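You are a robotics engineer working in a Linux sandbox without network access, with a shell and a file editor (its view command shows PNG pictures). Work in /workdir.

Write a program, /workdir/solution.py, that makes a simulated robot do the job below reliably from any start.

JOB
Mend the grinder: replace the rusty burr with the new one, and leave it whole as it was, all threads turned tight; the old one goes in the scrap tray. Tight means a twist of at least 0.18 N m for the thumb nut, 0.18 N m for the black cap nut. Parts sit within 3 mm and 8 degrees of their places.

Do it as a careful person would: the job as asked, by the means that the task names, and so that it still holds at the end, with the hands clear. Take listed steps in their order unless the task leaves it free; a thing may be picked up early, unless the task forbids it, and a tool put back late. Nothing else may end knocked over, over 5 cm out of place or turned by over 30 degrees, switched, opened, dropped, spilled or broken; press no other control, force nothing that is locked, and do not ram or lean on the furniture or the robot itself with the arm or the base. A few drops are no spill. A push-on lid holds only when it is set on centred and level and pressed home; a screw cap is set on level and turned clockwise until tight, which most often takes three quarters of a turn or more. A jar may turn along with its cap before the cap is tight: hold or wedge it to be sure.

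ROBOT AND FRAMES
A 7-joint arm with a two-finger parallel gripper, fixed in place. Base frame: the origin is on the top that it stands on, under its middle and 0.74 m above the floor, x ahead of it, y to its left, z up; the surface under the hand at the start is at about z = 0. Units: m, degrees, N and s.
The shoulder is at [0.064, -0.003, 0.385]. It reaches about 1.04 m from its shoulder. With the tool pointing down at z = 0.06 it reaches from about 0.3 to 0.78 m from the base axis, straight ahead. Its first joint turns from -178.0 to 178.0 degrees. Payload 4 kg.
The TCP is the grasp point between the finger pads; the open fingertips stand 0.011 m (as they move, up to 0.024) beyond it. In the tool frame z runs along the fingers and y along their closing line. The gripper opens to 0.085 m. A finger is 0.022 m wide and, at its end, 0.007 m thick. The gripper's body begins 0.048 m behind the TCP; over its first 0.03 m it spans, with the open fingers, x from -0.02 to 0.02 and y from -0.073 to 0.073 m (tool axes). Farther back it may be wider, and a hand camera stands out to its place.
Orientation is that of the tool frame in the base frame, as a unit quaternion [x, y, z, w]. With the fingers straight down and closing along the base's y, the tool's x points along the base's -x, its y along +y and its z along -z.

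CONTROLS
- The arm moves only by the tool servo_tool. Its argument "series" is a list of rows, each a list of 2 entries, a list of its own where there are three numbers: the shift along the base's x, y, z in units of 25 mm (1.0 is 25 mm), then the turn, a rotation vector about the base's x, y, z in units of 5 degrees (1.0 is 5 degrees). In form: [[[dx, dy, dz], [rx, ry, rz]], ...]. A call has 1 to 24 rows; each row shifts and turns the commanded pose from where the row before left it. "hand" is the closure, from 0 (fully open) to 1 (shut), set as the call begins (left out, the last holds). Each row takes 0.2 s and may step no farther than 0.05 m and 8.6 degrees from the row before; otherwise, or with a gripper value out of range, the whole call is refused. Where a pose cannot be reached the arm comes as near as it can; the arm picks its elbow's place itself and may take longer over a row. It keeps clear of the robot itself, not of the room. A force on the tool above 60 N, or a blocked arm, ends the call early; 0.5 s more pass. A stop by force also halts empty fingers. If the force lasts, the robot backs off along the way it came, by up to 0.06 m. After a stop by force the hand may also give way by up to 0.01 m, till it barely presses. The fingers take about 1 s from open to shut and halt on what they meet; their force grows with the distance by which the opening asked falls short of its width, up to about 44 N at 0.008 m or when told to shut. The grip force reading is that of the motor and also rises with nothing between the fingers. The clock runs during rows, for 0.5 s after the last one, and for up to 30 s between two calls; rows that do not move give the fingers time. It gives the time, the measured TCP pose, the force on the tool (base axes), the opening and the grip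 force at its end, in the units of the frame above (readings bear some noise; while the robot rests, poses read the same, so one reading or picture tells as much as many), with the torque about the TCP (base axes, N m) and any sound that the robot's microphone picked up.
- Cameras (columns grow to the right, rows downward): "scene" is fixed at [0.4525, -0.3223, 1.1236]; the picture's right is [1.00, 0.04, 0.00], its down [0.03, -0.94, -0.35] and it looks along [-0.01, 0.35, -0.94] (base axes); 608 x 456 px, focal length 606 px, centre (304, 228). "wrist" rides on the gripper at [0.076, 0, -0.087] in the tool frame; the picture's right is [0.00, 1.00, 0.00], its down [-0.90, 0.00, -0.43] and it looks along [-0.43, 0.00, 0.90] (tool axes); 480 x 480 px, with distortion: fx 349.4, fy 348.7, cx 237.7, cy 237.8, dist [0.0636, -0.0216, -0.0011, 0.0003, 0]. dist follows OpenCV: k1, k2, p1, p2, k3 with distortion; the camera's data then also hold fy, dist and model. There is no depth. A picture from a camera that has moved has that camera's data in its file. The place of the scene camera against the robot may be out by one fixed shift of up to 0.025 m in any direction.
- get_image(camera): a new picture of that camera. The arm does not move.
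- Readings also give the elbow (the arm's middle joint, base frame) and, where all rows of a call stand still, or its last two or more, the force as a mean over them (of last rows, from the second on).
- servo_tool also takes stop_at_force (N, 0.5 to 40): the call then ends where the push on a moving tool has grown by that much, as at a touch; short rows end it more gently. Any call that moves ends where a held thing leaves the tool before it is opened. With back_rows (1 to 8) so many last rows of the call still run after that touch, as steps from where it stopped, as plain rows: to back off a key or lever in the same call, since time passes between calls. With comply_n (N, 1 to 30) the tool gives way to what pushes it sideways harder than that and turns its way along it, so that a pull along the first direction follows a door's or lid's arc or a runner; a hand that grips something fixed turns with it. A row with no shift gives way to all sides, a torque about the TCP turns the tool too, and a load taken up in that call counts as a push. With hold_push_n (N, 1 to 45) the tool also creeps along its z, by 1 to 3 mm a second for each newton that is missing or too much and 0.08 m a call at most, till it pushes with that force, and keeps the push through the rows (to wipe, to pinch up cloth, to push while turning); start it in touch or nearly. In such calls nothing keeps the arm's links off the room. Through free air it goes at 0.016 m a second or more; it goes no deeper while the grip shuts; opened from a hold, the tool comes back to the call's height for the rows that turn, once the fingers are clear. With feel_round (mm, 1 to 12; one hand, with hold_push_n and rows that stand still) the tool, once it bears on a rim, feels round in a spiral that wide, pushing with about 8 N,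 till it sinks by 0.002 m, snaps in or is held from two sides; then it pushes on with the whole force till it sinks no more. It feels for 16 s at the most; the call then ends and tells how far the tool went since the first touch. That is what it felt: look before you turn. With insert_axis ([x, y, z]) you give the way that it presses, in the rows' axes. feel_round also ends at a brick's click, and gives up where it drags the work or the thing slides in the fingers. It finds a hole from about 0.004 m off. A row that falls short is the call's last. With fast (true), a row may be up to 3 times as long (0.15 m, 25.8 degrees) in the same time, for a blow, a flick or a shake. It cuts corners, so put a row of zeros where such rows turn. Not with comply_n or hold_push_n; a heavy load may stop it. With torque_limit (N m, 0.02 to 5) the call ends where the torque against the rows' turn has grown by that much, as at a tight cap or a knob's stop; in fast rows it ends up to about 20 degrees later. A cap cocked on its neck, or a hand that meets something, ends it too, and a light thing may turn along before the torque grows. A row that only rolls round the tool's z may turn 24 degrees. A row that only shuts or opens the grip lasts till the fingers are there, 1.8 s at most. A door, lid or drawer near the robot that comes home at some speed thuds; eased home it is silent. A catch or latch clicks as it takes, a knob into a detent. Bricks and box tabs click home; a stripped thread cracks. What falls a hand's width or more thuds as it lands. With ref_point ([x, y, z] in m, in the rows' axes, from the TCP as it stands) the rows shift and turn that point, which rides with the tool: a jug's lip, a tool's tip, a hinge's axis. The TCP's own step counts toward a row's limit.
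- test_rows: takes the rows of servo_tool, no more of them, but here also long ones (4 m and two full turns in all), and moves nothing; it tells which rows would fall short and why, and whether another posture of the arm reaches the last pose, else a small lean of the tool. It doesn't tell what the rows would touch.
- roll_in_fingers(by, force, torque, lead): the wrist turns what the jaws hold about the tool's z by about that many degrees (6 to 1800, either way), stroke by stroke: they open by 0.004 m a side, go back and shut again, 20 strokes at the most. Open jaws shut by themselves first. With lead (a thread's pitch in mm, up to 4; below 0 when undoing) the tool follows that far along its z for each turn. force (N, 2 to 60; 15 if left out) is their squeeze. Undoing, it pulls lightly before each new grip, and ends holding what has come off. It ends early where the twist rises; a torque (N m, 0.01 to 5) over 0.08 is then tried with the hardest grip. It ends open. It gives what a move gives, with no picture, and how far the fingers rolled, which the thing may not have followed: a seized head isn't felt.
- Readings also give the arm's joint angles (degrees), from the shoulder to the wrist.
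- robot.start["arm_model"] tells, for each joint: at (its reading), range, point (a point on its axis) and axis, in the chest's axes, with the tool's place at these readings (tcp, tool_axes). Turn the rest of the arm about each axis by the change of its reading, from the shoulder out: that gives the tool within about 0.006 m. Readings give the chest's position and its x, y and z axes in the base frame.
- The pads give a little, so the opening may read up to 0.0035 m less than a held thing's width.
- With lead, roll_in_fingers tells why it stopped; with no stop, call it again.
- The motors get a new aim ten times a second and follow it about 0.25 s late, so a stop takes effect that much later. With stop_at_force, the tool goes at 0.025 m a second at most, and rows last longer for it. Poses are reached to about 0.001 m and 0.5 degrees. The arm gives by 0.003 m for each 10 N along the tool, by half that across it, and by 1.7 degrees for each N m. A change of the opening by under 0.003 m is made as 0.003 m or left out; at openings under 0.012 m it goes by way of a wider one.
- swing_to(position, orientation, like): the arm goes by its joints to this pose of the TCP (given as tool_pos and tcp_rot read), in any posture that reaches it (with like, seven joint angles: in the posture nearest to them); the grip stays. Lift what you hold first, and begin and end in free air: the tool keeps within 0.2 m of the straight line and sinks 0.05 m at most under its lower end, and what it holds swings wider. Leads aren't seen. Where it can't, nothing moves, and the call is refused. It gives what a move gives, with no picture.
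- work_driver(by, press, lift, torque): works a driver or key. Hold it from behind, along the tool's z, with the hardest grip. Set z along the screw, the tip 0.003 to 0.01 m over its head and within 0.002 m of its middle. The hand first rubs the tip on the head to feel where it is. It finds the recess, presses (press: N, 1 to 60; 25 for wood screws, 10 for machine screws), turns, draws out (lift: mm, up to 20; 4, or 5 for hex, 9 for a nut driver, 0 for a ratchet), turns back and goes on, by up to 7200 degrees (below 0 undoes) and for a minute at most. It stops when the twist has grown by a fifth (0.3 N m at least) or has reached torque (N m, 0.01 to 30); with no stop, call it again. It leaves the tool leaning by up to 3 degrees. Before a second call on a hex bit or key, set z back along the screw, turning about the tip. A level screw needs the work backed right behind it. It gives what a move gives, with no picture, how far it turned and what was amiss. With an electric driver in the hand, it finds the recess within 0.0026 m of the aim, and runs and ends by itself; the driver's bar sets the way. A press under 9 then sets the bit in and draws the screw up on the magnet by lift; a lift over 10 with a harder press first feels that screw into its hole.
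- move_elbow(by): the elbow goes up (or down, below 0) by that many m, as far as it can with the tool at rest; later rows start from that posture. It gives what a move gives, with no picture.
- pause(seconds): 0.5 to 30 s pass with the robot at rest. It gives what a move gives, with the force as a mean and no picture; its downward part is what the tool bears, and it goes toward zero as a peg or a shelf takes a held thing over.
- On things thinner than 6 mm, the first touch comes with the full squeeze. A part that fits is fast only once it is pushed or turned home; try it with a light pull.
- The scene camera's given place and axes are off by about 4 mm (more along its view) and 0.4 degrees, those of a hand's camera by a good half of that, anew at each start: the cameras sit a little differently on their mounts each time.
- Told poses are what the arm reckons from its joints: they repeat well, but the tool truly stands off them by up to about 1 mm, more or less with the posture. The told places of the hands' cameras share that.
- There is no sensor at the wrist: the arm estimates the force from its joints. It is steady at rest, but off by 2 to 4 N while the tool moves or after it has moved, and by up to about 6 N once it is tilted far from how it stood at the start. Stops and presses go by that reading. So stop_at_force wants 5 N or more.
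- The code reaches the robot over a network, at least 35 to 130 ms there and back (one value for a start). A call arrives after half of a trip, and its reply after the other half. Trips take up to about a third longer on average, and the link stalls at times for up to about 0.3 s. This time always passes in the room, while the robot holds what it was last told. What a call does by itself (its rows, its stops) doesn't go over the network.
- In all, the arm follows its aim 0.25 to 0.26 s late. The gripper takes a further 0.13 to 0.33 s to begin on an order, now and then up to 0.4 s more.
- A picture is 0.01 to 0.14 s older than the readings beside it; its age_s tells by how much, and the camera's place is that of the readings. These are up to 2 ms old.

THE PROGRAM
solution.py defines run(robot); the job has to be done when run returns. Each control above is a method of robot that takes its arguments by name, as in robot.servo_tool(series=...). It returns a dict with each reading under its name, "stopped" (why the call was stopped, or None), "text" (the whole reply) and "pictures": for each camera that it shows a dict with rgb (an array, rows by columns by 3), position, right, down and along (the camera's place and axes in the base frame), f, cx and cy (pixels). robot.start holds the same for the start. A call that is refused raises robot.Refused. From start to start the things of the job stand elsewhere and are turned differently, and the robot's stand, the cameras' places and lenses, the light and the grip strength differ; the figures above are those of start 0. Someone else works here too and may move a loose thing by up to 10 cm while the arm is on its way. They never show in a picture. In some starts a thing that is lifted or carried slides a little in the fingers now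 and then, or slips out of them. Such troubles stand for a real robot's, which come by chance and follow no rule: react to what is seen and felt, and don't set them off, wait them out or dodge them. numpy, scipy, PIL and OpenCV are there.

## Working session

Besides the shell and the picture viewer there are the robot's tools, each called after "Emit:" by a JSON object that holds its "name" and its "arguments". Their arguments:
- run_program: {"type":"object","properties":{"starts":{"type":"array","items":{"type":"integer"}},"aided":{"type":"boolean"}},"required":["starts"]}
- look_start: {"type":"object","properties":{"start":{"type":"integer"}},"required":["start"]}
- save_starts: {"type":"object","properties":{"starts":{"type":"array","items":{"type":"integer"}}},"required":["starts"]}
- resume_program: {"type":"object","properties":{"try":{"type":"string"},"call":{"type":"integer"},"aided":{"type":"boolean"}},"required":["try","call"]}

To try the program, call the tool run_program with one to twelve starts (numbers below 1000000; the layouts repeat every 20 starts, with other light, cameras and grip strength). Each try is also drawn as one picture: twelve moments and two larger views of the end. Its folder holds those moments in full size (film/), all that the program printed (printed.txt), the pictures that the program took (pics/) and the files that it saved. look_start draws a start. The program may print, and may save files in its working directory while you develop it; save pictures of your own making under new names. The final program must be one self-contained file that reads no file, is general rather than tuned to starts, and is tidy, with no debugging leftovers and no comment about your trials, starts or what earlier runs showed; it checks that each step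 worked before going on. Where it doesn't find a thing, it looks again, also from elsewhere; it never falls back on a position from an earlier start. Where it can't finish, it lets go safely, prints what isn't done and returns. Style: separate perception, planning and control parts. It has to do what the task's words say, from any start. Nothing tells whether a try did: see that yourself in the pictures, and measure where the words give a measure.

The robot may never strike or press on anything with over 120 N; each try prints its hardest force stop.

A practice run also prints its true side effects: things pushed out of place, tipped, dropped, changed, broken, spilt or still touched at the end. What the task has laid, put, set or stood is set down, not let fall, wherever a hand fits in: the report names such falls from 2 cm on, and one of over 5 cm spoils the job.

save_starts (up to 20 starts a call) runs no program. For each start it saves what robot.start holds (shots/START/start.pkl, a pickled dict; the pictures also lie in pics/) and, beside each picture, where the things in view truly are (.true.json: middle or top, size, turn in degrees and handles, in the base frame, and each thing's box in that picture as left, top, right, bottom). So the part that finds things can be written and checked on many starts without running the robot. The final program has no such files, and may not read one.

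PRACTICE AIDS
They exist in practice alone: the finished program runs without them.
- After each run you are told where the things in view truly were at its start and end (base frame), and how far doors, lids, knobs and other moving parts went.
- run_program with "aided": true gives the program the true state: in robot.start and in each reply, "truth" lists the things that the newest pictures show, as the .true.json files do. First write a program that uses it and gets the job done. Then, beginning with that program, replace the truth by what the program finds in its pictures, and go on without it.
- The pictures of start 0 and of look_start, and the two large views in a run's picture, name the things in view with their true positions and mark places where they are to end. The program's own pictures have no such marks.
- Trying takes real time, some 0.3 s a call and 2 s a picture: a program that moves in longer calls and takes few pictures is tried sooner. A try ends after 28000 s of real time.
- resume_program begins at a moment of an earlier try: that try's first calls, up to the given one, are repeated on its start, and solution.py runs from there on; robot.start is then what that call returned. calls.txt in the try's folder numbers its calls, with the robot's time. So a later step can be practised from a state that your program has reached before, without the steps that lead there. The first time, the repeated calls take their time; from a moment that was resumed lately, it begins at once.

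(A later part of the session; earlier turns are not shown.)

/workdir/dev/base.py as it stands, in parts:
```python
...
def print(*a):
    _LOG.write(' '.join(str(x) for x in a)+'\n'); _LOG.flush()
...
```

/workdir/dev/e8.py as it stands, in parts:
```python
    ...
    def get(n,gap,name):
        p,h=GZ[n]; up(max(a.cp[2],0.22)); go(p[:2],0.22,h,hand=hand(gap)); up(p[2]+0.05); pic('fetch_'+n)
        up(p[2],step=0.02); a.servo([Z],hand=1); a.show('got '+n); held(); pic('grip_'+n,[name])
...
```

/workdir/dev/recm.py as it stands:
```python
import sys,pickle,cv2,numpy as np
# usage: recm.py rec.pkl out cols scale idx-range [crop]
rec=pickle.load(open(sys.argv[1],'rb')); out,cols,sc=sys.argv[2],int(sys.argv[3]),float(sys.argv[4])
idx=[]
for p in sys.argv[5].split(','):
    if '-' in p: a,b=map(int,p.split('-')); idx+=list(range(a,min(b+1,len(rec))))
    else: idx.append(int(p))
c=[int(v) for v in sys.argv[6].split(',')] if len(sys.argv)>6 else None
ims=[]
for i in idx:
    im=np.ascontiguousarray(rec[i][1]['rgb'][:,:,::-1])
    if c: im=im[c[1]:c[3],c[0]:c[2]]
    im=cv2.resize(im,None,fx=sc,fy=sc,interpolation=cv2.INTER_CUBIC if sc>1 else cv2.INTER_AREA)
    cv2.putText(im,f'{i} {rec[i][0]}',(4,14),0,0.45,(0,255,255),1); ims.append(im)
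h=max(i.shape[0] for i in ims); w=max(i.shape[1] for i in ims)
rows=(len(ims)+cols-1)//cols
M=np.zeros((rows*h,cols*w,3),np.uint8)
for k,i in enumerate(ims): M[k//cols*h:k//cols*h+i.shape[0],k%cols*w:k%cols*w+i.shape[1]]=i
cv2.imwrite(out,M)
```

Emit:
{"name": "run_program", "arguments": {"starts": [29,36,20,22,26,27,28,31,32,33,35,38], "aided": true}}

```text
start 29: the program ran to its end; ended at 706 s after 339 calls; force stops 0; side effects: none; picture: runs/011_start29/film.png
truly, at the start (base frame, m): new burr middle [0.087, 0.415, 0.018], turned 27.0 degrees; grinder hopper middle [0.5, 0.29, 0.1], turned -180.0 degrees; black collar middle [0.5, 0.29, 0.137], turned 180.0 degrees; grinder crank middle [0.5, 0.246, 0.168], turned -90.0 degrees; thumb nut middle [0.585, 0.29, 0.087], turned -180.0 degrees; thumb nut middle [0.415, 0.29, 0.087], turned -180.0 degrees; black cap nut middle [0.5, 0.29, 0.167], turned -180.0 degrees; rusty burr middle [0.5, 0.29, 0.088], turned -180.0 degrees; bmill scrap top [0.15, 0.29, 0.004], turned 180.0 degrees; leaflet middle [0.786, 0.06, 0.133], turned -168.0 degrees
truly, at the end (base frame, m): new burr middle [0.087, 0.411, 0.018], turned 26.0 degrees; grinder hopper middle [0.149, 0.464, 0.045], turned 178.0 degrees; black collar middle [0.401, 0.46, 0.007], turned 147.0 degrees; grinder crank middle [0.515, 0.505, 0.014], turned 171.0 degrees; black cap nut middle [0.501, 0.456, 0.011], turned -127.0 degrees; rusty burr middle [0.45, 0.461, 0.018], turned 147.0 degrees; bmill scrap top [0.15, 0.29, 0.004], turned 180.0 degrees

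start 36: the program ran to its end; ended at 725 s after 345 calls; force stops 0; side effects: none; picture: runs/011_start36/film.png
truly, at the start (base frame, m): new burr middle [0.354, 0.385, 0.018], turned 102.0 degrees; grinder hopper middle [0.55, 0.34, 0.1], turned -180.0 degrees; black collar middle [0.55, 0.34, 0.137], turned 180.0 degrees; grinder crank middle [0.55, 0.296, 0.168], turned -90.0 degrees; thumb nut middle [0.635, 0.34, 0.087], turned -180.0 degrees; thumb nut middle [0.465, 0.34, 0.087], turned -180.0 degrees; black cap nut middle [0.55, 0.34, 0.167], turned -180.0 degrees; rusty burr middle [0.55, 0.34, 0.088], turned -180.0 degrees; bmill scrap top [0.2, 0.34, 0.004], turned 180.0 degrees
truly, at the end (base frame, m): new burr middle [0.354, 0.385, 0.018], turned 103.0 degrees; grinder hopper middle [0.235, 0.564, 0.04], turned 172.0 degrees; black collar middle [0.4, 0.492, 0.007], turned 149.0 degrees; grinder crank middle [0.442, 0.523, 0.024], turned 178.0 degrees; thumb nut middle [0.27, 0.519, 0.013], turned -135.0 degrees; thumb nut middle [0.19, 0.52, 0.012], turned -140.0 degrees; black cap nut middle [0.511, 0.509, 0.011], turned -119.0 degrees; rusty burr middle [0.358, 0.51, 0.018], turned 147.0 degrees; bmill scrap top [0.2, 0.34, 0.004], turned 180.0 degrees

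start 20: the program ran to its end; ended at 0 s after 0 calls; force stops 0; side effects: none; picture: runs/011_start20/film.png
truly, at the start (base frame, m): new burr middle [0.732, 0.013, 0.018], turned -91.0 degrees; grinder hopper middle [0.45, 0.16, 0.1], turned 0.0 degrees; black collar middle [0.45, 0.16, 0.137], turned 0.0 degrees; grinder crank middle [0.45, 0.204, 0.168], turned 90.0 degrees; thumb nut middle [0.365, 0.16, 0.087], turned 0.0 degrees; thumb nut middle [0.535, 0.16, 0.087], turned 0.0 degrees; black cap nut middle [0.45, 0.16, 0.167], turned 0.0 degrees; rusty burr middle [0.45, 0.16, 0.088], turned 0.0 degrees; bmill scrap top [0.8, 0.16, 0.004], turned 0.0 degrees
truly, at the end (base frame, m): new burr middle [0.732, 0.013, 0.018], turned -91.0 degrees; grinder hopper middle [0.45, 0.16, 0.1], turned 0.0 degrees; black collar middle [0.45, 0.16, 0.137], turned 0.0 degrees; grinder crank middle [0.45, 0.204, 0.168], turned 90.0 degrees; thumb nut middle [0.365, 0.16, 0.087], turned 0.0 degrees; thumb nut middle [0.535, 0.16, 0.087], turned 0.0 degrees; black cap nut middle [0.45, 0.16, 0.167], turned 0.0 degrees; rusty burr middle [0.45, 0.16, 0.088], turned 0.0 degrees; bmill scrap top [0.8, 0.16, 0.004], turned 0.0 degrees

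start 22: the program ran to its end; ended at 633 s after 281 calls; force stops 0; side effects: bmill top on the floor; picture: runs/011_start22/film.png
truly, at the start (base frame, m): new burr middle [0.555, 0.428, 0.018], turned 127.0 degrees; grinder hopper middle [0.55, 0.29, 0.1], turned -180.0 degrees; black collar middle [0.55, 0.29, 0.137], turned 180.0 degrees; grinder crank middle [0.55, 0.246, 0.168], turned -90.0 degrees; thumb nut middle [0.635, 0.29, 0.087], turned -180.0 degrees; thumb nut middle [0.465, 0.29, 0.087], turned -180.0 degrees; black cap nut middle [0.55, 0.29, 0.167], turned -180.0 degrees; rusty burr middle [0.55, 0.29, 0.088], turned -180.0 degrees; bmill scrap top [0.304, 0.336, 0.004], turned 4.0 degrees; scrap tray middle [0.304, 0.336, 0.015], turned 4.0 degrees
truly, at the end (base frame, m): new burr middle [0.583, 0.43, 0.018], turned 81.0 degrees; grinder hopper middle [0.223, 0.294, 0.054], turned -175.0 degrees; black collar middle [0.215, 0.419, 0.007], turned 139.0 degrees; grinder crank middle [0.47, 0.455, 0.024], turned -178.0 degrees; thumb nut middle [0.359, 0.459, 0.013], turned -82.0 degrees; thumb nut middle [0.172, 0.454, 0.013], turned -85.0 degrees; rusty burr middle [0.285, 0.472, 0.018], turned 24.0 degrees; bmill scrap top [0.307, 0.338, 0.004], turned 4.0 degrees; scrap tray middle [0.307, 0.338, 0.015], turned 4.0 degrees; leaflet middle [0.753, 0.037, 0.133], turned -172.0 degrees

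start 26: the program ran to its end; ended at 0 s after 0 calls; force stops 0; side effects: none; picture: runs/011_start26/film.png
truly, at the start (base frame, m): new burr middle [0.576, -0.114, 0.018], turned 126.0 degrees; grinder hopper middle [0.55, 0.06, 0.1], turned 0.0 degrees; black collar middle [0.55, 0.06, 0.137], turned 0.0 degrees; grinder crank middle [0.55, 0.104, 0.168], turned 90.0 degrees; thumb nut middle [0.465, 0.06, 0.087], turned 0.0 degrees; thumb nut middle [0.635, 0.06, 0.087], turned 0.0 degrees; black cap nut middle [0.55, 0.06, 0.167], turned 0.0 degrees; rusty burr middle [0.55, 0.06, 0.088], turned 0.0 degrees; bmill scrap top [0.758, 0.039, 0.004], turned 170.0 degrees; leaflet middle [0.341, 0.325, 0.133], turned 5.0 degrees
truly, at the end (base frame, m): new burr middle [0.576, -0.114, 0.018], turned 126.0 degrees; grinder hopper middle [0.55, 0.06, 0.1], turned 0.0 degrees; black collar middle [0.55, 0.06, 0.137], turned 0.0 degrees; grinder crank middle [0.55, 0.104, 0.168], turned 90.0 degrees; thumb nut middle [0.465, 0.06, 0.087], turned 0.0 degrees; thumb nut middle [0.635, 0.06, 0.087], turned 0.0 degrees; black cap nut middle [0.55, 0.06, 0.167], turned 0.0 degrees; rusty burr middle [0.55, 0.06, 0.088], turned 0.0 degrees; bmill scrap top [0.758, 0.039, 0.004], turned 170.0 degrees; leaflet middle [0.341, 0.325, 0.133], turned 5.0 degrees

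start 27: the program ran to its end; ended at 627 s after 292 calls; force stops 0; side effects: none; picture: runs/011_start27/film.png
truly, at the start (base frame, m): new burr middle [0.179, 0.434, 0.018], turned 71.0 degrees; grinder hopper middle [0.5, 0.29, 0.1], turned -180.0 degrees; black collar middle [0.5, 0.29, 0.137], turned 180.0 degrees; grinder crank middle [0.5, 0.246, 0.168], turned -90.0 degrees; thumb nut middle [0.585, 0.29, 0.087], turned -180.0 degrees; thumb nut middle [0.415, 0.29, 0.087], turned -180.0 degrees; black cap nut middle [0.5, 0.29, 0.167], turned -180.0 degrees; rusty burr middle [0.5, 0.29, 0.088], turned -180.0 degrees; bmill scrap top [0.274, 0.292, 0.004], turned -111.0 degrees
truly, at the end (base frame, m): new burr middle [0.227, 0.442, 0.018], turned 5.0 degrees; grinder hopper middle [0.238, 0.518, 0.036], turned -177.0 degrees; black collar middle [0.425, 0.506, 0.007], turned 148.0 degrees; grinder crank middle [0.467, 0.457, 0.014], turned -167.0 degrees; thumb nut middle [0.31, 0.459, 0.013], turned -110.0 degrees; thumb nut middle [0.568, 0.458, 0.012], turned -102.0 degrees; black cap nut middle [0.572, 0.495, 0.011], turned -42.0 degrees; rusty burr middle [0.391, 0.459, 0.026], turned 141.0 degrees; bmill scrap top [0.274, 0.292, 0.004], turned -111.0 degrees; scrap tray middle [0.274, 0.292, 0.015], turned -111.0 degrees

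start 28: the program ran to its end; ended at 0 s after 0 calls; force stops 0; side effects: none; picture: runs/011_start28/film.png
truly, at the start (base frame, m): new burr middle [0.441, 0.04, 0.018], turned 136.0 degrees; grinder hopper middle [0.559, -0.148, 0.1], turned 135.0 degrees; black collar middle [0.559, -0.148, 0.137], turned 135.0 degrees; grinder crank middle [0.528, -0.179, 0.168], turned -135.0 degrees; thumb nut middle [0.619, -0.208, 0.087], turned 135.0 degrees; thumb nut middle [0.499, -0.088, 0.087], turned 135.0 degrees; black cap nut middle [0.559, -0.148, 0.167], turned 135.0 degrees; rusty burr middle [0.559, -0.148, 0.088], turned 135.0 degrees; bmill scrap top [0.311, 0.099, 0.004], turned 135.0 degrees
truly, at the end (base frame, m): new burr middle [0.441, 0.04, 0.018], turned 136.0 degrees; grinder hopper middle [0.559, -0.148, 0.1], turned 135.0 degrees; black collar middle [0.559, -0.148, 0.137], turned 135.0 degrees; grinder crank middle [0.528, -0.179, 0.168], turned -135.0 degrees; thumb nut middle [0.619, -0.208, 0.087], turned 135.0 degrees; thumb nut middle [0.499, -0.088, 0.087], turned 135.0 degrees; black cap nut middle [0.559, -0.148, 0.167], turned 135.0 degrees; rusty burr middle [0.559, -0.148, 0.088], turned 135.0 degrees; bmill scrap top [0.311, 0.099, 0.004], turned 135.0 degrees

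start 31: the program ran to its end; ended at 592 s after 275 calls; force stops 0; side effects: bmill worn on the floor; picture: runs/011_start31/film.png
truly, at the start (base frame, m): new burr middle [0.532, 0.436, 0.018], turned 75.0 degrees; grinder hopper middle [0.55, 0.29, 0.1], turned -180.0 degrees; black collar middle [0.55, 0.29, 0.137], turned 180.0 degrees; grinder crank middle [0.55, 0.246, 0.168], turned -90.0 degrees; thumb nut middle [0.635, 0.29, 0.087], turned -180.0 degrees; thumb nut middle [0.465, 0.29, 0.087], turned -180.0 degrees; black cap nut middle [0.55, 0.29, 0.167], turned -180.0 degrees; rusty burr middle [0.55, 0.29, 0.088], turned -180.0 degrees; bmill scrap top [0.348, 0.294, 0.004], turned -84.0 degrees
truly, at the end (base frame, m): new burr middle [0.538, 0.488, 0.018], turned 71.0 degrees; grinder hopper middle [0.248, 0.282, 0.05], turned -175.0 degrees; black collar middle [0.325, 0.503, 0.007], turned -94.0 degrees; grinder crank middle [0.374, 0.425, 0.014], turned -132.0 degrees; thumb nut middle [0.232, 0.437, 0.013], turned 113.0 degrees; thumb nut middle [0.482, 0.437, 0.013], turned 125.0 degrees; black cap nut middle [0.457, 0.534, 0.013], turned -16.0 degrees; rusty burr middle [0.253, 0.988, -0.722], turned 156.0 degrees; scrap tray middle [0.35, 0.295, 0.015], turned -85.0 degrees

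start 32: the program ran to its end; ended at 0 s after 0 calls; force stops 0; side effects: none; picture: runs/011_start32/film.png
truly, at the start (base frame, m): new burr middle [0.237, 0.31, 0.018], turned 13.0 degrees; grinder hopper middle [0.45, 0.34, 0.1], turned -180.0 degrees; black collar middle [0.45, 0.34, 0.137], turned 180.0 degrees; grinder crank middle [0.45, 0.296, 0.168], turned -90.0 degrees; thumb nut middle [0.535, 0.34, 0.087], turned -180.0 degrees; thumb nut middle [0.365, 0.34, 0.087], turned -180.0 degrees; black cap nut middle [0.45, 0.34, 0.167], turned -180.0 degrees; rusty burr middle [0.45, 0.34, 0.088], turned -180.0 degrees; bmill scrap top [0.136, 0.484, 0.004], turned 171.0 degrees; leaflet middle [0.611, 0.018, 0.133], turned 179.0 degrees
truly, at the end (base frame, m): new burr middle [0.237, 0.31, 0.018], turned 13.0 degrees; grinder hopper middle [0.45, 0.34, 0.1], turned -180.0 degrees; black collar middle [0.45, 0.34, 0.137], turned 180.0 degrees; grinder crank middle [0.45, 0.296, 0.168], turned -90.0 degrees; thumb nut middle [0.535, 0.34, 0.087], turned -180.0 degrees; thumb nut middle [0.365, 0.34, 0.087], turned -180.0 degrees; black cap nut middle [0.45, 0.34, 0.167], turned -180.0 degrees; rusty burr middle [0.45, 0.34, 0.088], turned -180.0 degrees; bmill scrap top [0.136, 0.484, 0.004], turned 171.0 degrees; leaflet middle [0.611, 0.018, 0.133], turned 179.0 degrees

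start 33: the program ran to its end; ended at 608 s after 290 calls; force stops 0; side effects: none; picture: runs/011_start33/film.png
truly, at the start (base frame, m): new burr middle [0.494, 0.004, 0.018], turned 77.0 degrees; grinder hopper middle [0.34, -0.15, 0.1], turned 90.0 degrees; black collar middle [0.34, -0.15, 0.137], turned 90.0 degrees; grinder crank middle [0.296, -0.15, 0.168], turned 180.0 degrees; thumb nut middle [0.34, -0.235, 0.087], turned 90.0 degrees; thumb nut middle [0.34, -0.065, 0.087], turned 90.0 degrees; black cap nut middle [0.34, -0.15, 0.167], turned 90.0 degrees; rusty burr middle [0.34, -0.15, 0.088], turned 90.0 degrees; bmill scrap top [0.34, 0.2, 0.004], turned 90.0 degrees; leaflet middle [0.128, -0.435, 0.133], turned 103.0 degrees
truly, at the end (base frame, m): new burr middle [0.495, 0.077, 0.018], turned 170.0 degrees; grinder hopper middle [0.341, -0.42, 0.03], turned 90.0 degrees; black collar middle [0.502, -0.285, 0.007], turned -33.0 degrees; grinder crank middle [0.422, -0.513, 0.014], turned 105.0 degrees; thumb nut middle [0.517, -0.333, 0.011], turned -148.0 degrees; thumb nut middle [0.505, 0.131, 0.013], turned 2.0 degrees; black cap nut middle [0.452, -0.223, 0.013], turned 134.0 degrees; rusty burr middle [0.512, 0.263, 0.018], turned -146.0 degrees; scrap tray middle [0.34, 0.2, 0.015], turned 90.0 degrees

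start 35: the program ran to its end; ended at 606 s after 291 calls; force stops 0; side effects: none; picture: runs/011_start35/film.png
truly, at the start (base frame, m): new burr middle [0.309, -0.274, 0.018], turned 93.0 degrees; grinder hopper middle [0.24, -0.5, 0.1], turned 90.0 degrees; black collar middle [0.24, -0.5, 0.137], turned 90.0 degrees; grinder crank middle [0.196, -0.5, 0.168], turned 180.0 degrees; thumb nut middle [0.24, -0.585, 0.087], turned 90.0 degrees; thumb nut middle [0.24, -0.415, 0.087], turned 90.0 degrees; black cap nut middle [0.24, -0.5, 0.167], turned 90.0 degrees; rusty burr middle [0.24, -0.5, 0.088], turned 90.0 degrees; bmill scrap top [0.24, -0.15, 0.004], turned 90.0 degrees; leaflet middle [-0.012, -0.739, 0.133], turned 82.0 degrees
truly, at the end (base frame, m): new burr middle [0.296, -0.349, 0.018], turned 51.0 degrees; grinder hopper middle [0.41, -0.182, 0.044], turned 85.0 degrees; black collar middle [0.414, -0.443, 0.007], turned 129.0 degrees; grinder crank middle [0.422, -0.3, 0.012], turned 76.0 degrees; thumb nut middle [0.359, -0.207, 0.013], turned -70.0 degrees; thumb nut middle [0.365, -0.135, 0.013], turned 1.0 degrees; black cap nut middle [0.404, -0.509, 0.011], turned 164.0 degrees; rusty burr middle [0.408, -0.614, 0.018], turned 66.0 degrees; bmill scrap top [0.24, -0.15, 0.004], turned 90.0 degrees; scrap tray middle [0.24, -0.15, 0.015], turned 90.0 degrees

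start 38: the program ran to its end; ended at 0 s after 0 calls; force stops 0; side effects: none; picture: runs/011_start38/film.png
truly, at the start (base frame, m): new burr middle [0.313, 0.462, 0.018], turned 81.0 degrees; grinder hopper middle [0.55, 0.34, 0.1], turned -180.0 degrees; black collar middle [0.55, 0.34, 0.137], turned 180.0 degrees; grinder crank middle [0.55, 0.296, 0.168], turned -90.0 degrees; thumb nut middle [0.635, 0.34, 0.087], turned -180.0 degrees; thumb nut middle [0.465, 0.34, 0.087], turned -180.0 degrees; black cap nut middle [0.55, 0.34, 0.167], turned -180.0 degrees; rusty burr middle [0.55, 0.34, 0.088], turned -180.0 degrees; bmill scrap top [0.2, 0.34, 0.004], turned 180.0 degrees; scrap tray middle [0.2, 0.34, 0.015], turned 180.0 degrees
truly, at the end (base frame, m): new burr middle [0.313, 0.462, 0.018], turned 81.0 degrees; grinder hopper middle [0.55, 0.34, 0.1], turned -180.0 degrees; black collar middle [0.55, 0.34, 0.137], turned 180.0 degrees; grinder crank middle [0.55, 0.296, 0.168], turned -90.0 degrees; thumb nut middle [0.635, 0.34, 0.087], turned -180.0 degrees; thumb nut middle [0.465, 0.34, 0.087], turned -180.0 degrees; black cap nut middle [0.55, 0.34, 0.167], turned -180.0 degrees; rusty burr middle [0.55, 0.34, 0.088], turned -180.0 degrees; bmill scrap top [0.2, 0.34, 0.004], turned 180.0 degrees; scrap tray middle [0.2, 0.34, 0.015], turned 180.0 degrees
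```

```bash
cd /workdir; tail -3 runs/011_start20/log.txt; for s in 29 36 22 27 31 33 35; do echo == $s; grep -E "LOST|GONE|pull|Error|>>" runs/011_start$s/log.txt | cut -c1-150 | tr '\n' ';' ; echo; done; grep TRUE runs/011_start33/log.txt | uniq | head -40
```

```text
                 ~~~~^^^
TypeError: 'NoneType' object is not subscriptable

== 29
pull 2100 0.0 -10.1;pull 2400 4.3 -1.3;pull 2100 0.0 -8.2;pull 2400 5.1 -2.8;LOST nutA t365.1 p[0.5853, 0.2899, 0.1744] e[0.0, 0.0, 0.0] h29.0 F[0.7, -1.0, 0.0] T[0.16, -0.05, 0.14] gap 0.0 31.8 J3,7 55.2,29.9;    >> stopped in row 1: the held thing left the tool; the commanded pose is now the measured one;pull 2100 0.0 -8.8;pull 2400 5.3 -0.3;
== 36
pull 2100 0.0 -8.2;pull 2400 4.1 -0.3;pull 2100 0.0 -6.5;pull 2400 4.6 -0.8;pull 2100 0.0 -10.1;pull 2400 4.6 -0.1;
== 22
pull 2100 0.1 -6.5;pull 2400 4.2 -0.7;GONE cap [-0.258  1.722 -0.727];pull 2100 0.0 -7.4;pull 2400 4.6 -1.1;pull 2100 0.0 -13.6;pull 2400 4.6 -2.0;
== 27
pull 2100 0.0 -8.9;pull 2400 5.2 -1.0;pull 2100 0.0 -8.4;pull 2400 4.4 0.2;pull 2100 0.0 -8.9;pull 2400 4.9 0.3;
== 31
pull 2100 0.0 -10.7;pull 2400 4.9 -1.2;pull 2100 0.0 -6.2;pull 2400 4.7 -2.0;pull 2100 0.0 -8.7;pull 2400 4.3 -2.1;GONE rusty [ 0.268  0.98  -0.722];LOST new t579.4 p[0.5309, 0.4362, 0.2007] e[-1.1, 0.2, 0.7] h42.7 F[-0.1, -0.3, 1.1] T[0.27, 0.02, -0.2] gap 0.0 34.2 J3,7 -29.3,-13.9;
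== 33
pull 2100 0.0 -16.7;pull 2400 4.3 -0.9;pull 2100 0.0 -13.4;pull 2400 4.3 -0.8;pull 2100 0.1 -18.4;pull 2400 4.4 -1.6;
== 35
pull 2100 0.1 -10.5;pull 2400 4.9 -2.3;pull 2100 0.0 -6.7;pull 2400 5.8 0.7;pull 2100 0.1 -11.6;pull 2400 4.7 -3.2;
    TRUE black cap nut [0.341, -0.15, 0.193] 179.0 0
    TRUE black cap nut [0.452, -0.223, 0.013] 134.0 86
    TRUE grinder crank [0.296, -0.15, 0.168] -180.0 0
    TRUE grinder crank [0.422, -0.513, 0.014] 105.0 82
    TRUE black collar [0.505, -0.331, 0.007] -71.0 180
    TRUE thumb nut [0.517, -0.333, 0.011] -148.0 180
    TRUE thumb nut [0.34, -0.065, 0.087] 90.0 0
    TRUE thumb nut [0.517, -0.333, 0.011] -148.0 180
    TRUE thumb nut [0.505, 0.131, 0.013] 2.0 90
    TRUE grinder hopper [0.34, -0.15, 0.1] 90.0 0
    TRUE grinder hopper [0.341, -0.42, 0.03] 90.0 0
    TRUE rusty burr [0.512, 0.263, 0.018] -146.0 0
    TRUE new burr [0.494, 0.004, 0.018] 77.0 0
    TRUE new burr [0.495, 0.077, 0.018] 170.0 0
```

```bash
cd /workdir && python - <<'E'
import pickle
for s in (29,36):
    rec=pickle.load(open(f'runs/011_start{s}/rec.pkl','rb'))
    print(s,[(i,r[0]) for i,r in enumerate(rec) if r[0].startswith(('side','fing'))])
E
grep -n TRUE runs/011_start29/log.txt | uniq -f1 | head -30; ls runs/011_start29 ; cat runs/011_start29/printed.txt | tail -5
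```

```text
29 [(11, 'side_cap'), (19, 'side_crank'), (27, 'side_collar'), (34, 'side_nutA'), (42, 'side_nutB'), (50, 'side_hopper'), (58, 'side_rusty'), (63, 'side_new'), (66, 'side_spindle'), (67, 'fingers'), (68, 'fingers'), (69, 'fingers'), (70, 'fingers'), (71, 'fingers'), (72, 'fingers'), (73, 'fingers')]
36 [(11, 'side_cap'), (19, 'side_crank'), (27, 'side_collar'), (35, 'side_nutA'), (43, 'side_nutB'), (51, 'side_hopper'), (59, 'side_rusty'), (64, 'side_new'), (67, 'side_spindle'), (68, 'fingers'), (69, 'fingers'), (70, 'fingers'), (71, 'fingers'), (72, 'fingers'), (73, 'fingers'), (74, 'fingers')]
5:    TRUE black cap nut [0.5, 0.29, 0.193] -90.0 0
6:    TRUE black cap nut [0.5, 0.46, 0.011] -124.0 0
7:    TRUE grinder crank [0.5, 0.246, 0.168] -90.0 0
9:    TRUE grinder crank [0.515, 0.505, 0.014] 171.0 82
10:    TRUE black collar [0.401, 0.46, 0.007] 147.0 0
16:    TRUE thumb nut [0.67, 0.324, 0.013] 79.0 90
17:    TRUE thumb nut [0.415, 0.29, 0.087] -180.0 0
21:    TRUE thumb nut [0.67, 0.324, 0.013] 79.0 90
22:    TRUE thumb nut [0.2, 0.459, 0.011] -141.0 0
23:    TRUE grinder hopper [0.5, 0.29, 0.1] -180.0 0
24:    TRUE grinder hopper [0.149, 0.464, 0.045] 178.0 9
25:    TRUE rusty burr [0.45, 0.461, 0.018] 147.0 0
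26:    TRUE new burr [0.087, 0.411, 0.018] 26.0 0
calls.txt
film
film.png
log.txt
pics
printed.txt
rec.pkl
solution.py
```

```bash
cd /workdir && python dev/recm.py runs/011_start29/rec.pkl v/a.png 3 1.1 11,19,27,34,42,50,58,63,66;  python dev/recm.py runs/011_start36/rec.pkl v/b.png 3 1.1 11,19,27,35,43,51,59,64,67
```

```text
(no output)
```

View /workdir/v/a.png

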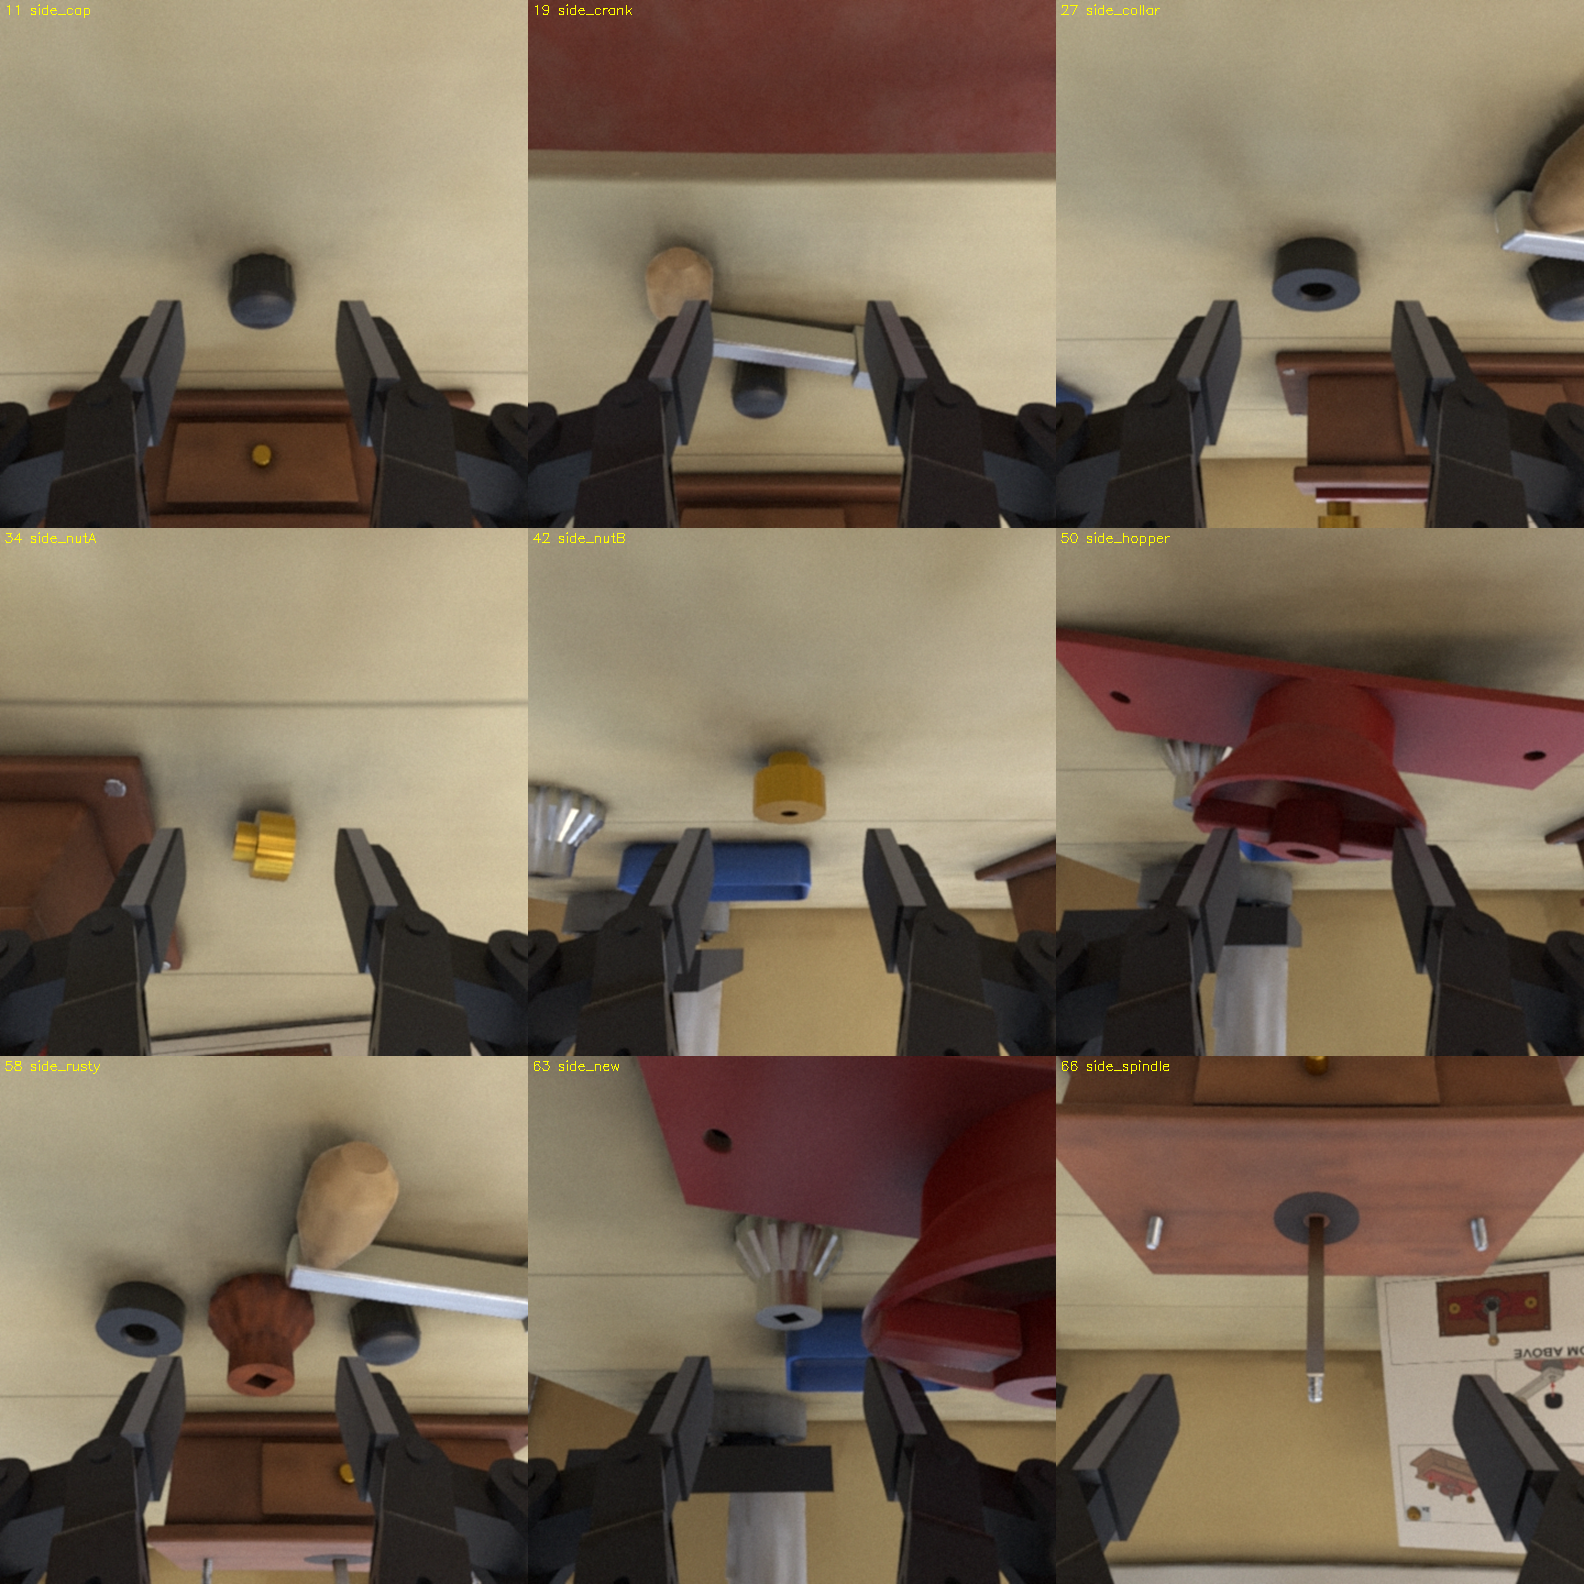

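View /workdir/v/b.png

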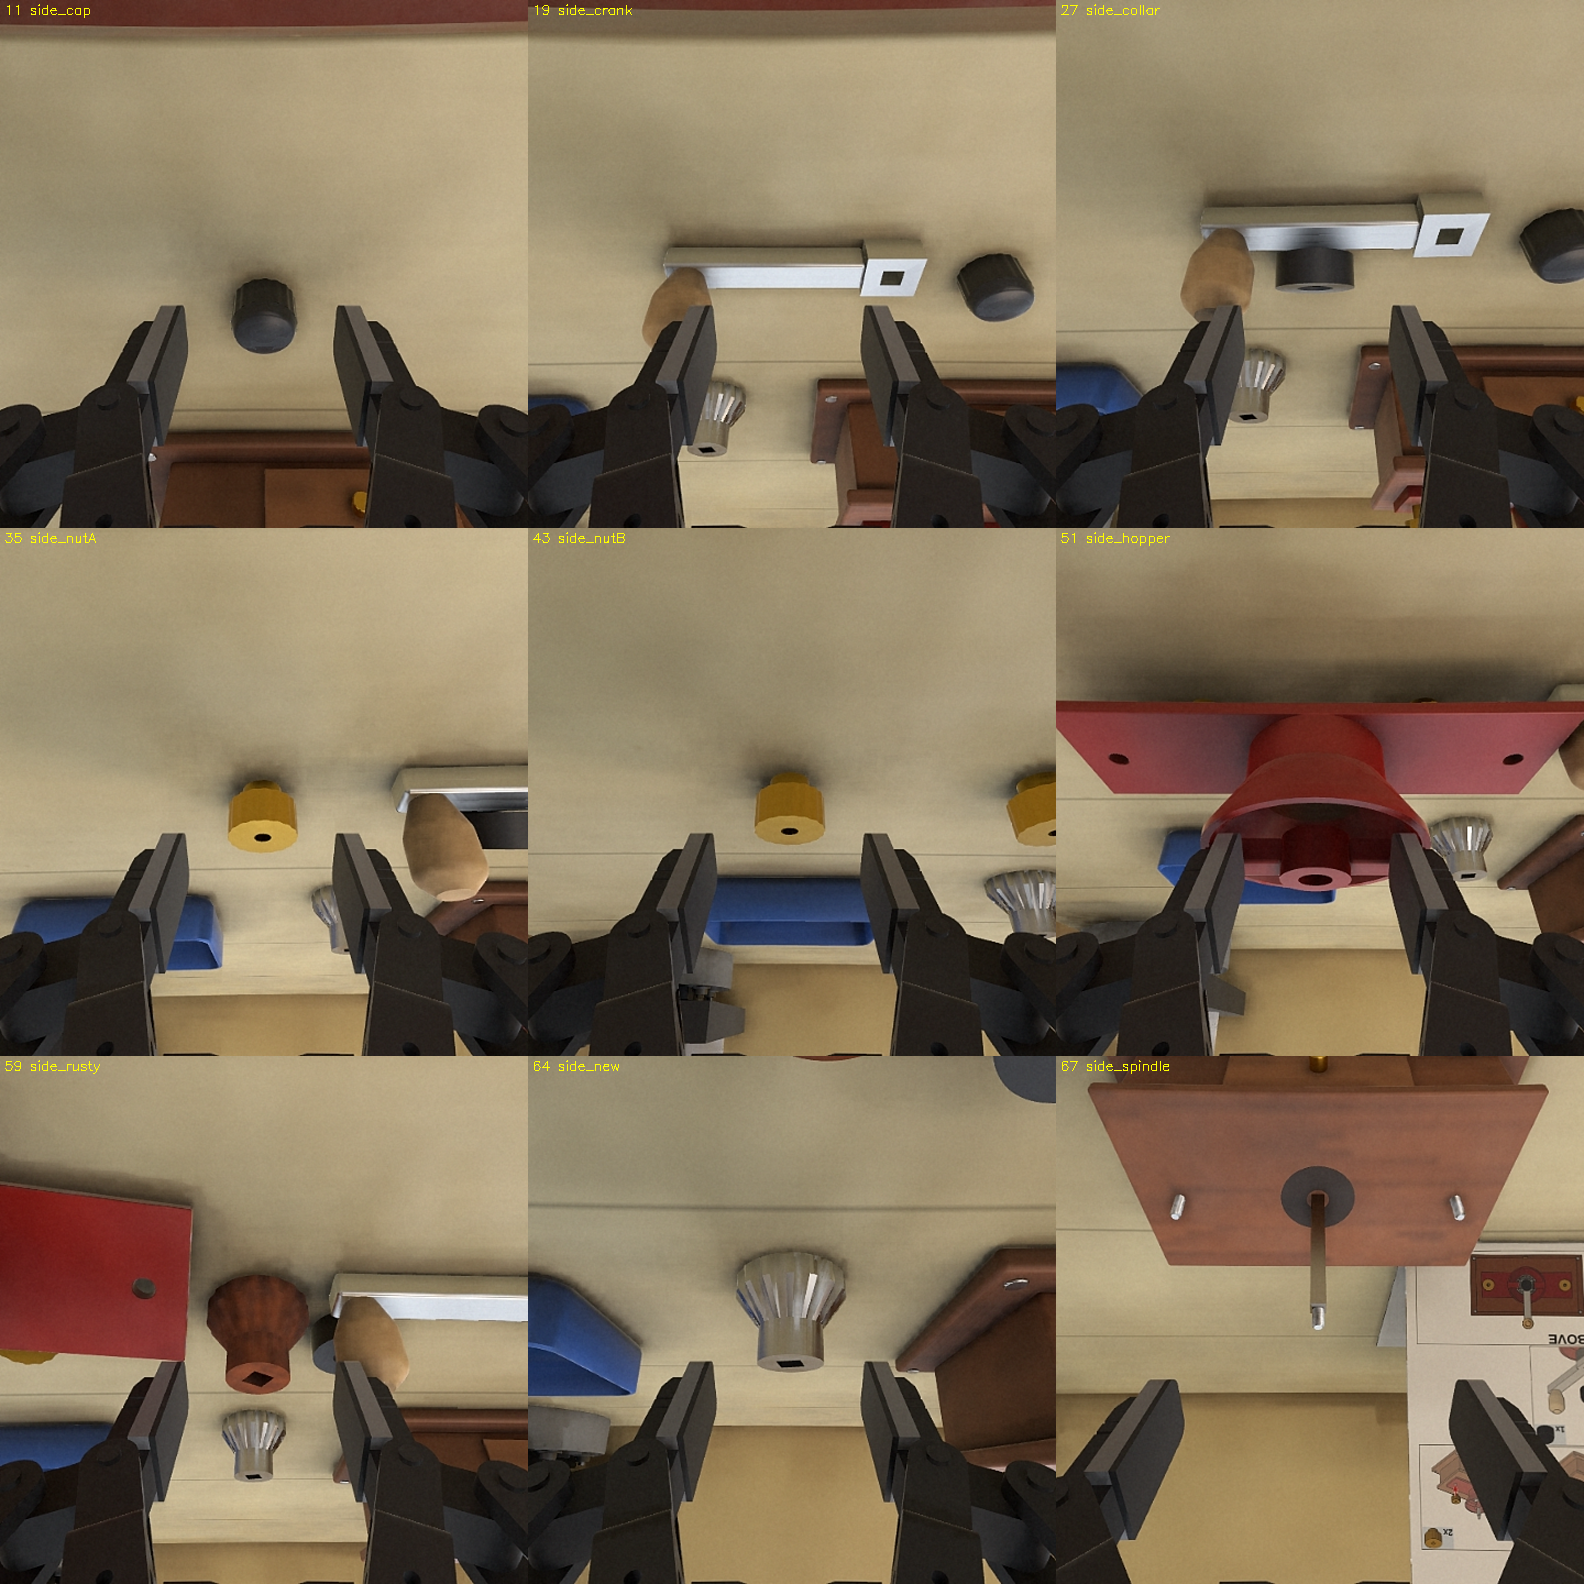

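```bash
cd /workdir && python - <<'E'
import pickle,numpy as np
from scipy.spatial.transform import Rotation as Rot
np.set_printoptions(precision=4,suppress=True)
for s in range(0,20,2):
    st=pickle.load(open(f'shots/{s}/start.pkl','rb')); w=st['pictures']['wrist']; sc=st['pictures']['scene']
    R=Rot.from_quat(st['tcp_rot']).as_matrix()
    print(s,R.T@(w['position']-st['tool_pos']),R.T@w['along'],w['f'],w['cx'],w['cy'],w['dist'],w['rgb'].shape,'|',sc['f'],sc['rgb'].shape,sc.get('dist'),st['finger_gap'],st['chest position'])
print(st.keys()); print(st['arm_model'])
E
python dev/recm.py runs/011_start36/rec.pkl v/a.png 4 0.8 68-74
```

```text
0 [ 0.0759 -0.0004 -0.0865] [-0.4311  0.0002  0.9023] 349.4 237.7 237.8 [ 0.0636 -0.0216 -0.0011  0.0003  0.    ] (480, 480, 3) | 605.6 (456, 608, 3) None 0.0852 [-0.0, -0.0003, 0.3851]
2 [ 0.0753 -0.0001 -0.0863] [-0.4311 -0.0007  0.9023] 349.4 237.7 237.8 [ 0.0636 -0.0216 -0.0011  0.0003  0.    ] (480, 480, 3) | 583.4 (456, 608, 3) None 0.0852 [-0.0001, -0.0, 0.3849]
4 [ 0.0767  0.     -0.0865] [-0.4306  0.0011  0.9025] 349.4 237.7 237.8 [ 0.0636 -0.0216 -0.0011  0.0003  0.    ] (480, 480, 3) | 626.4 (456, 608, 3) None 0.0851 [0.0, 0.0001, 0.3848]
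6 [ 0.0752  0.0001 -0.0866] [-0.4299  0.0022  0.9028] 349.4 237.7 237.8 [ 0.0636 -0.0216 -0.0011  0.0003  0.    ] (480, 480, 3) | 437.8 (456, 608, 3) None 0.085 [-0.0002, -0.0002, 0.3849]
8 [ 0.0749  0.0003 -0.0863] [-0.4319  0.0008  0.902 ] 349.4 237.7 237.8 [ 0.0636 -0.0216 -0.0011  0.0003  0.    ] (480, 480, 3) | 613.7 (456, 608, 3) None 0.0853 [0.0001, -0.0001, 0.3847]
10 [ 0.0756  0.0007 -0.0863] [-0.4307 -0.0009  0.9025] 349.4 237.7 237.8 [ 0.0636 -0.0216 -0.0011  0.0003  0.    ] (480, 480, 3) | 626.4 (456, 608, 3) None 0.0851 [-0.0, 0.0, 0.3848]
12 [ 0.0764  0.0005 -0.0866] [-0.4311  0.      0.9023] 349.4 237.7 237.8 [ 0.0636 -0.0216 -0.0011  0.0003  0.    ] (480, 480, 3) | 612.0 (456, 608, 3) None 0.0853 [0.0001, -0.0, 0.3849]
14 [ 0.0751  0.0005 -0.0864] [-0.4309 -0.0021  0.9023] 349.4 237.7 237.8 [ 0.0636 -0.0216 -0.0011  0.0003  0.    ] (480, 480, 3) | 564.6 (456, 608, 3) None 0.0851 [0.0, -0.0, 0.385]
16 [ 0.076  -0.0005 -0.0867] [-0.4294 -0.0013  0.9031] 349.4 237.7 237.8 [ 0.0636 -0.0216 -0.0011  0.0003  0.    ] (480, 480, 3) | 505.2 (456, 608, 3) None 0.0852 [0.0001, -0.0, 0.3847]
18 [ 0.076   0.0003 -0.0865] [-0.4296 -0.0015  0.9031] 349.4 237.7 237.8 [ 0.0636 -0.0216 -0.0011  0.0003  0.    ] (480, 480, 3) | 588.1 (456, 608, 3) None 0.0853 [-0.0, 0.0, 0.3848]
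dict_keys(['stopped', 'text', 'time', 'tool_pos', 'tcp_rot', 'contact_force', 'wrist_torque', 'finger_gap', 'grasp_force', 'joint angles', 'elbow', 'chest position', 'chest axes', 'pictures', 'arm_model'])
{'at': [-11.85, 26.06, -48.95, 88.71, 20.07, 74.38, 140.3], 'range': [[-175.0, 175.0], [-126.0, 126.0], [-175.0, 175.0], [2.0, 145.0], [-175.0, 175.0], [-117.0, 117.0], [-175.0, 175.0]], 'point': [[0.06, 0.0, -0.1283], [0.0589, -0.0053, 0.0], [0.1481, -0.0305, 0.189], [0.2352, -0.0445, 0.3801], [0.3864, 0.0886, 0.3263], [0.4649, 0.1539, 0.2979], [0.4648, 0.1542, 0.1305]], 'axis': [[0.0, 0.0, 1.0], [0.2054, 0.9787, 0.0], [-0.43, 0.0902, -0.8983], [-0.5281, 0.7819, 0.3313], [-0.7418, -0.6147, 0.2682], [-0.6379, 0.7701, 0.0008], [-0.0003, -0.0012, 1.0]], 'slides': [False, False, False, False, False, False, False], 'tcp': [0.4648, 0.1544, -0.0116], 'tool_axes': [[-1.0, 0.0012, -0.0003], [0.0012, 1.0, 0.0012], [0.0003, 0.0012, -1.0]]}
```

View /workdir/v/a.png

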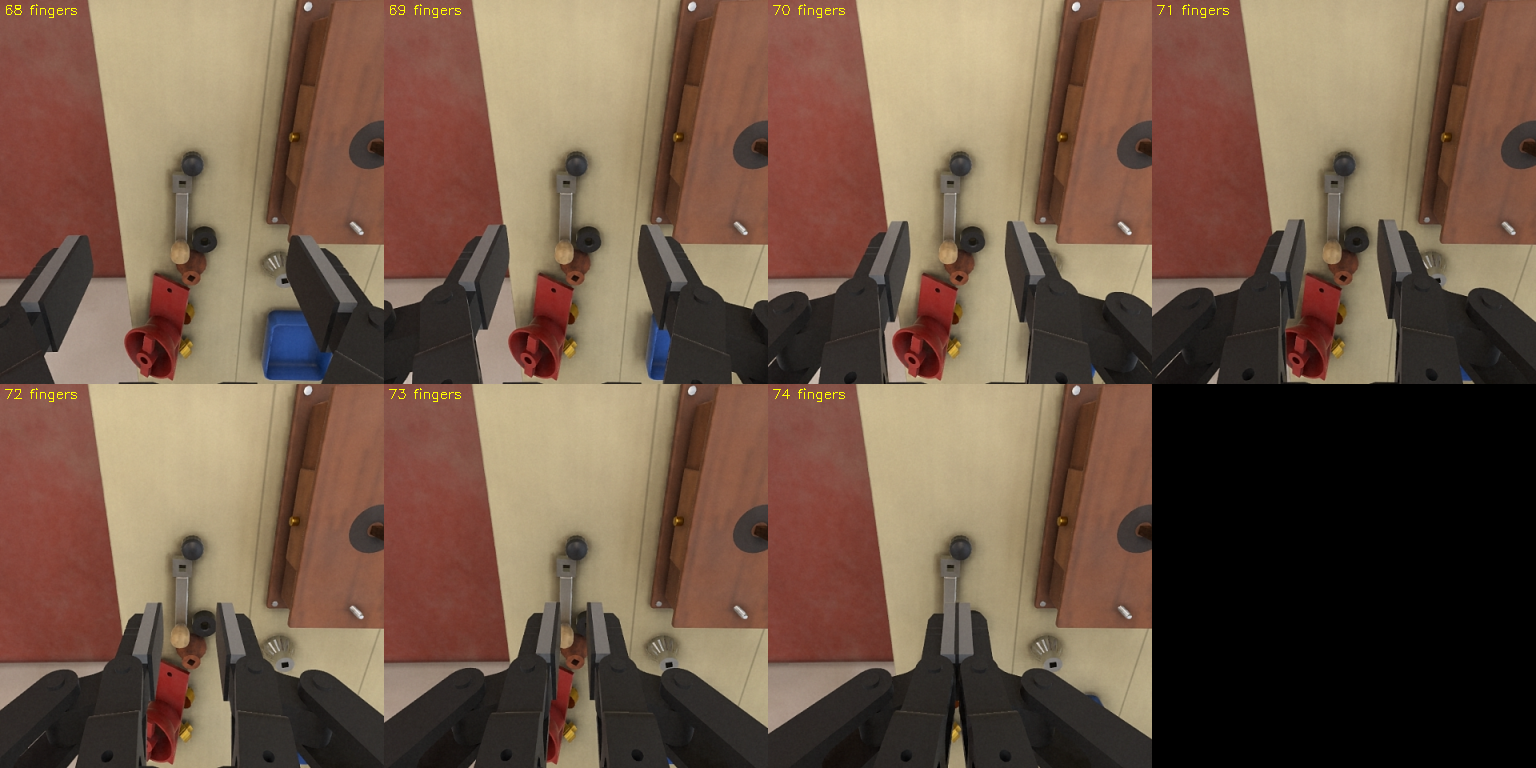

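```bash
cd /workdir && python - <<'E'
import pickle,numpy as np
from scipy.spatial.transform import Rotation as Rot
np.set_printoptions(precision=2,suppress=True,linewidth=150)
for f in ('009_start9','011_start36','011_start33','011_start22'):
    rec=pickle.load(open(f'runs/{f}/rec.pkl','rb')); A=[]
    for tag,w,tr,st in rec:
        if 'dist' not in w or w['rgb'].shape[0]!=480: continue
        R=Rot.from_quat(st['tcp_rot']).as_matrix()
        Rc=np.column_stack([w['right'],w['down'],w['along']])
        C=np.column_stack([[0,1,0],[-0.9023,0,-0.431],[-0.431,0,0.9023]])
        A.append([*(R.T@(w['position']-st['tool_pos'])*1e3),*np.degrees(Rot.from_matrix(R.T@Rc@C.T).as_rotvec())])
    A=np.array(A); print(f,np.median(A,0),A.std(0),np.abs(A-np.median(A,0)).max(0))
print(A[:12])
E
```

```text
009_start9 [ 75.1   -0.36 -86.32  -0.03   0.07  -0.02] [0.37 0.5  0.31 0.06 0.06 0.06] [1.13 1.27 1.21 0.17 0.18 0.18]
011_start36 [ 75.82   0.4  -86.54  -0.01   0.03   0.05] [0.43 0.29 0.18 0.07 0.05 0.05] [1.19 0.83 0.53 0.19 0.18 0.11]
011_start33 [ 75.53   0.48 -86.35  -0.     0.03   0.06] [0.62 0.6  0.28 0.07 0.05 0.06] [1.58 1.53 0.73 0.22 0.16 0.19]
011_start22 [ 75.18   0.57 -86.35  -0.05   0.01   0.12] [0.38 0.62 0.27 0.08 0.07 0.06] [1.12 1.87 0.92 0.2  0.21 0.21]
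[[ 74.94   0.64 -86.35   0.03  -0.04   0.11]
 [ 76.31   0.4  -86.29  -0.03   0.09   0.09]
 [ 75.28  -0.28 -86.1    0.15  -0.05   0.18]
 [ 75.33   0.93 -86.02   0.05  -0.09   0.34]
 [ 74.75   0.5  -85.71  -0.04  -0.05   0.16]
 [ 75.22  -0.12 -85.96   0.    -0.1   -0.06]
 [ 74.95   0.7  -86.6    0.13   0.04   0.08]
 [ 75.6    0.9  -86.1   -0.05   0.06   0.12]
 [ 75.02  -0.03 -86.39   0.05  -0.05   0.17]
 [ 74.8   -0.13 -86.5    0.08   0.02   0.18]
 [ 74.83   0.28 -86.05  -0.12   0.05   0.02]
 [ 75.62   0.56 -86.85  -0.14   0.07   0.14]]
```

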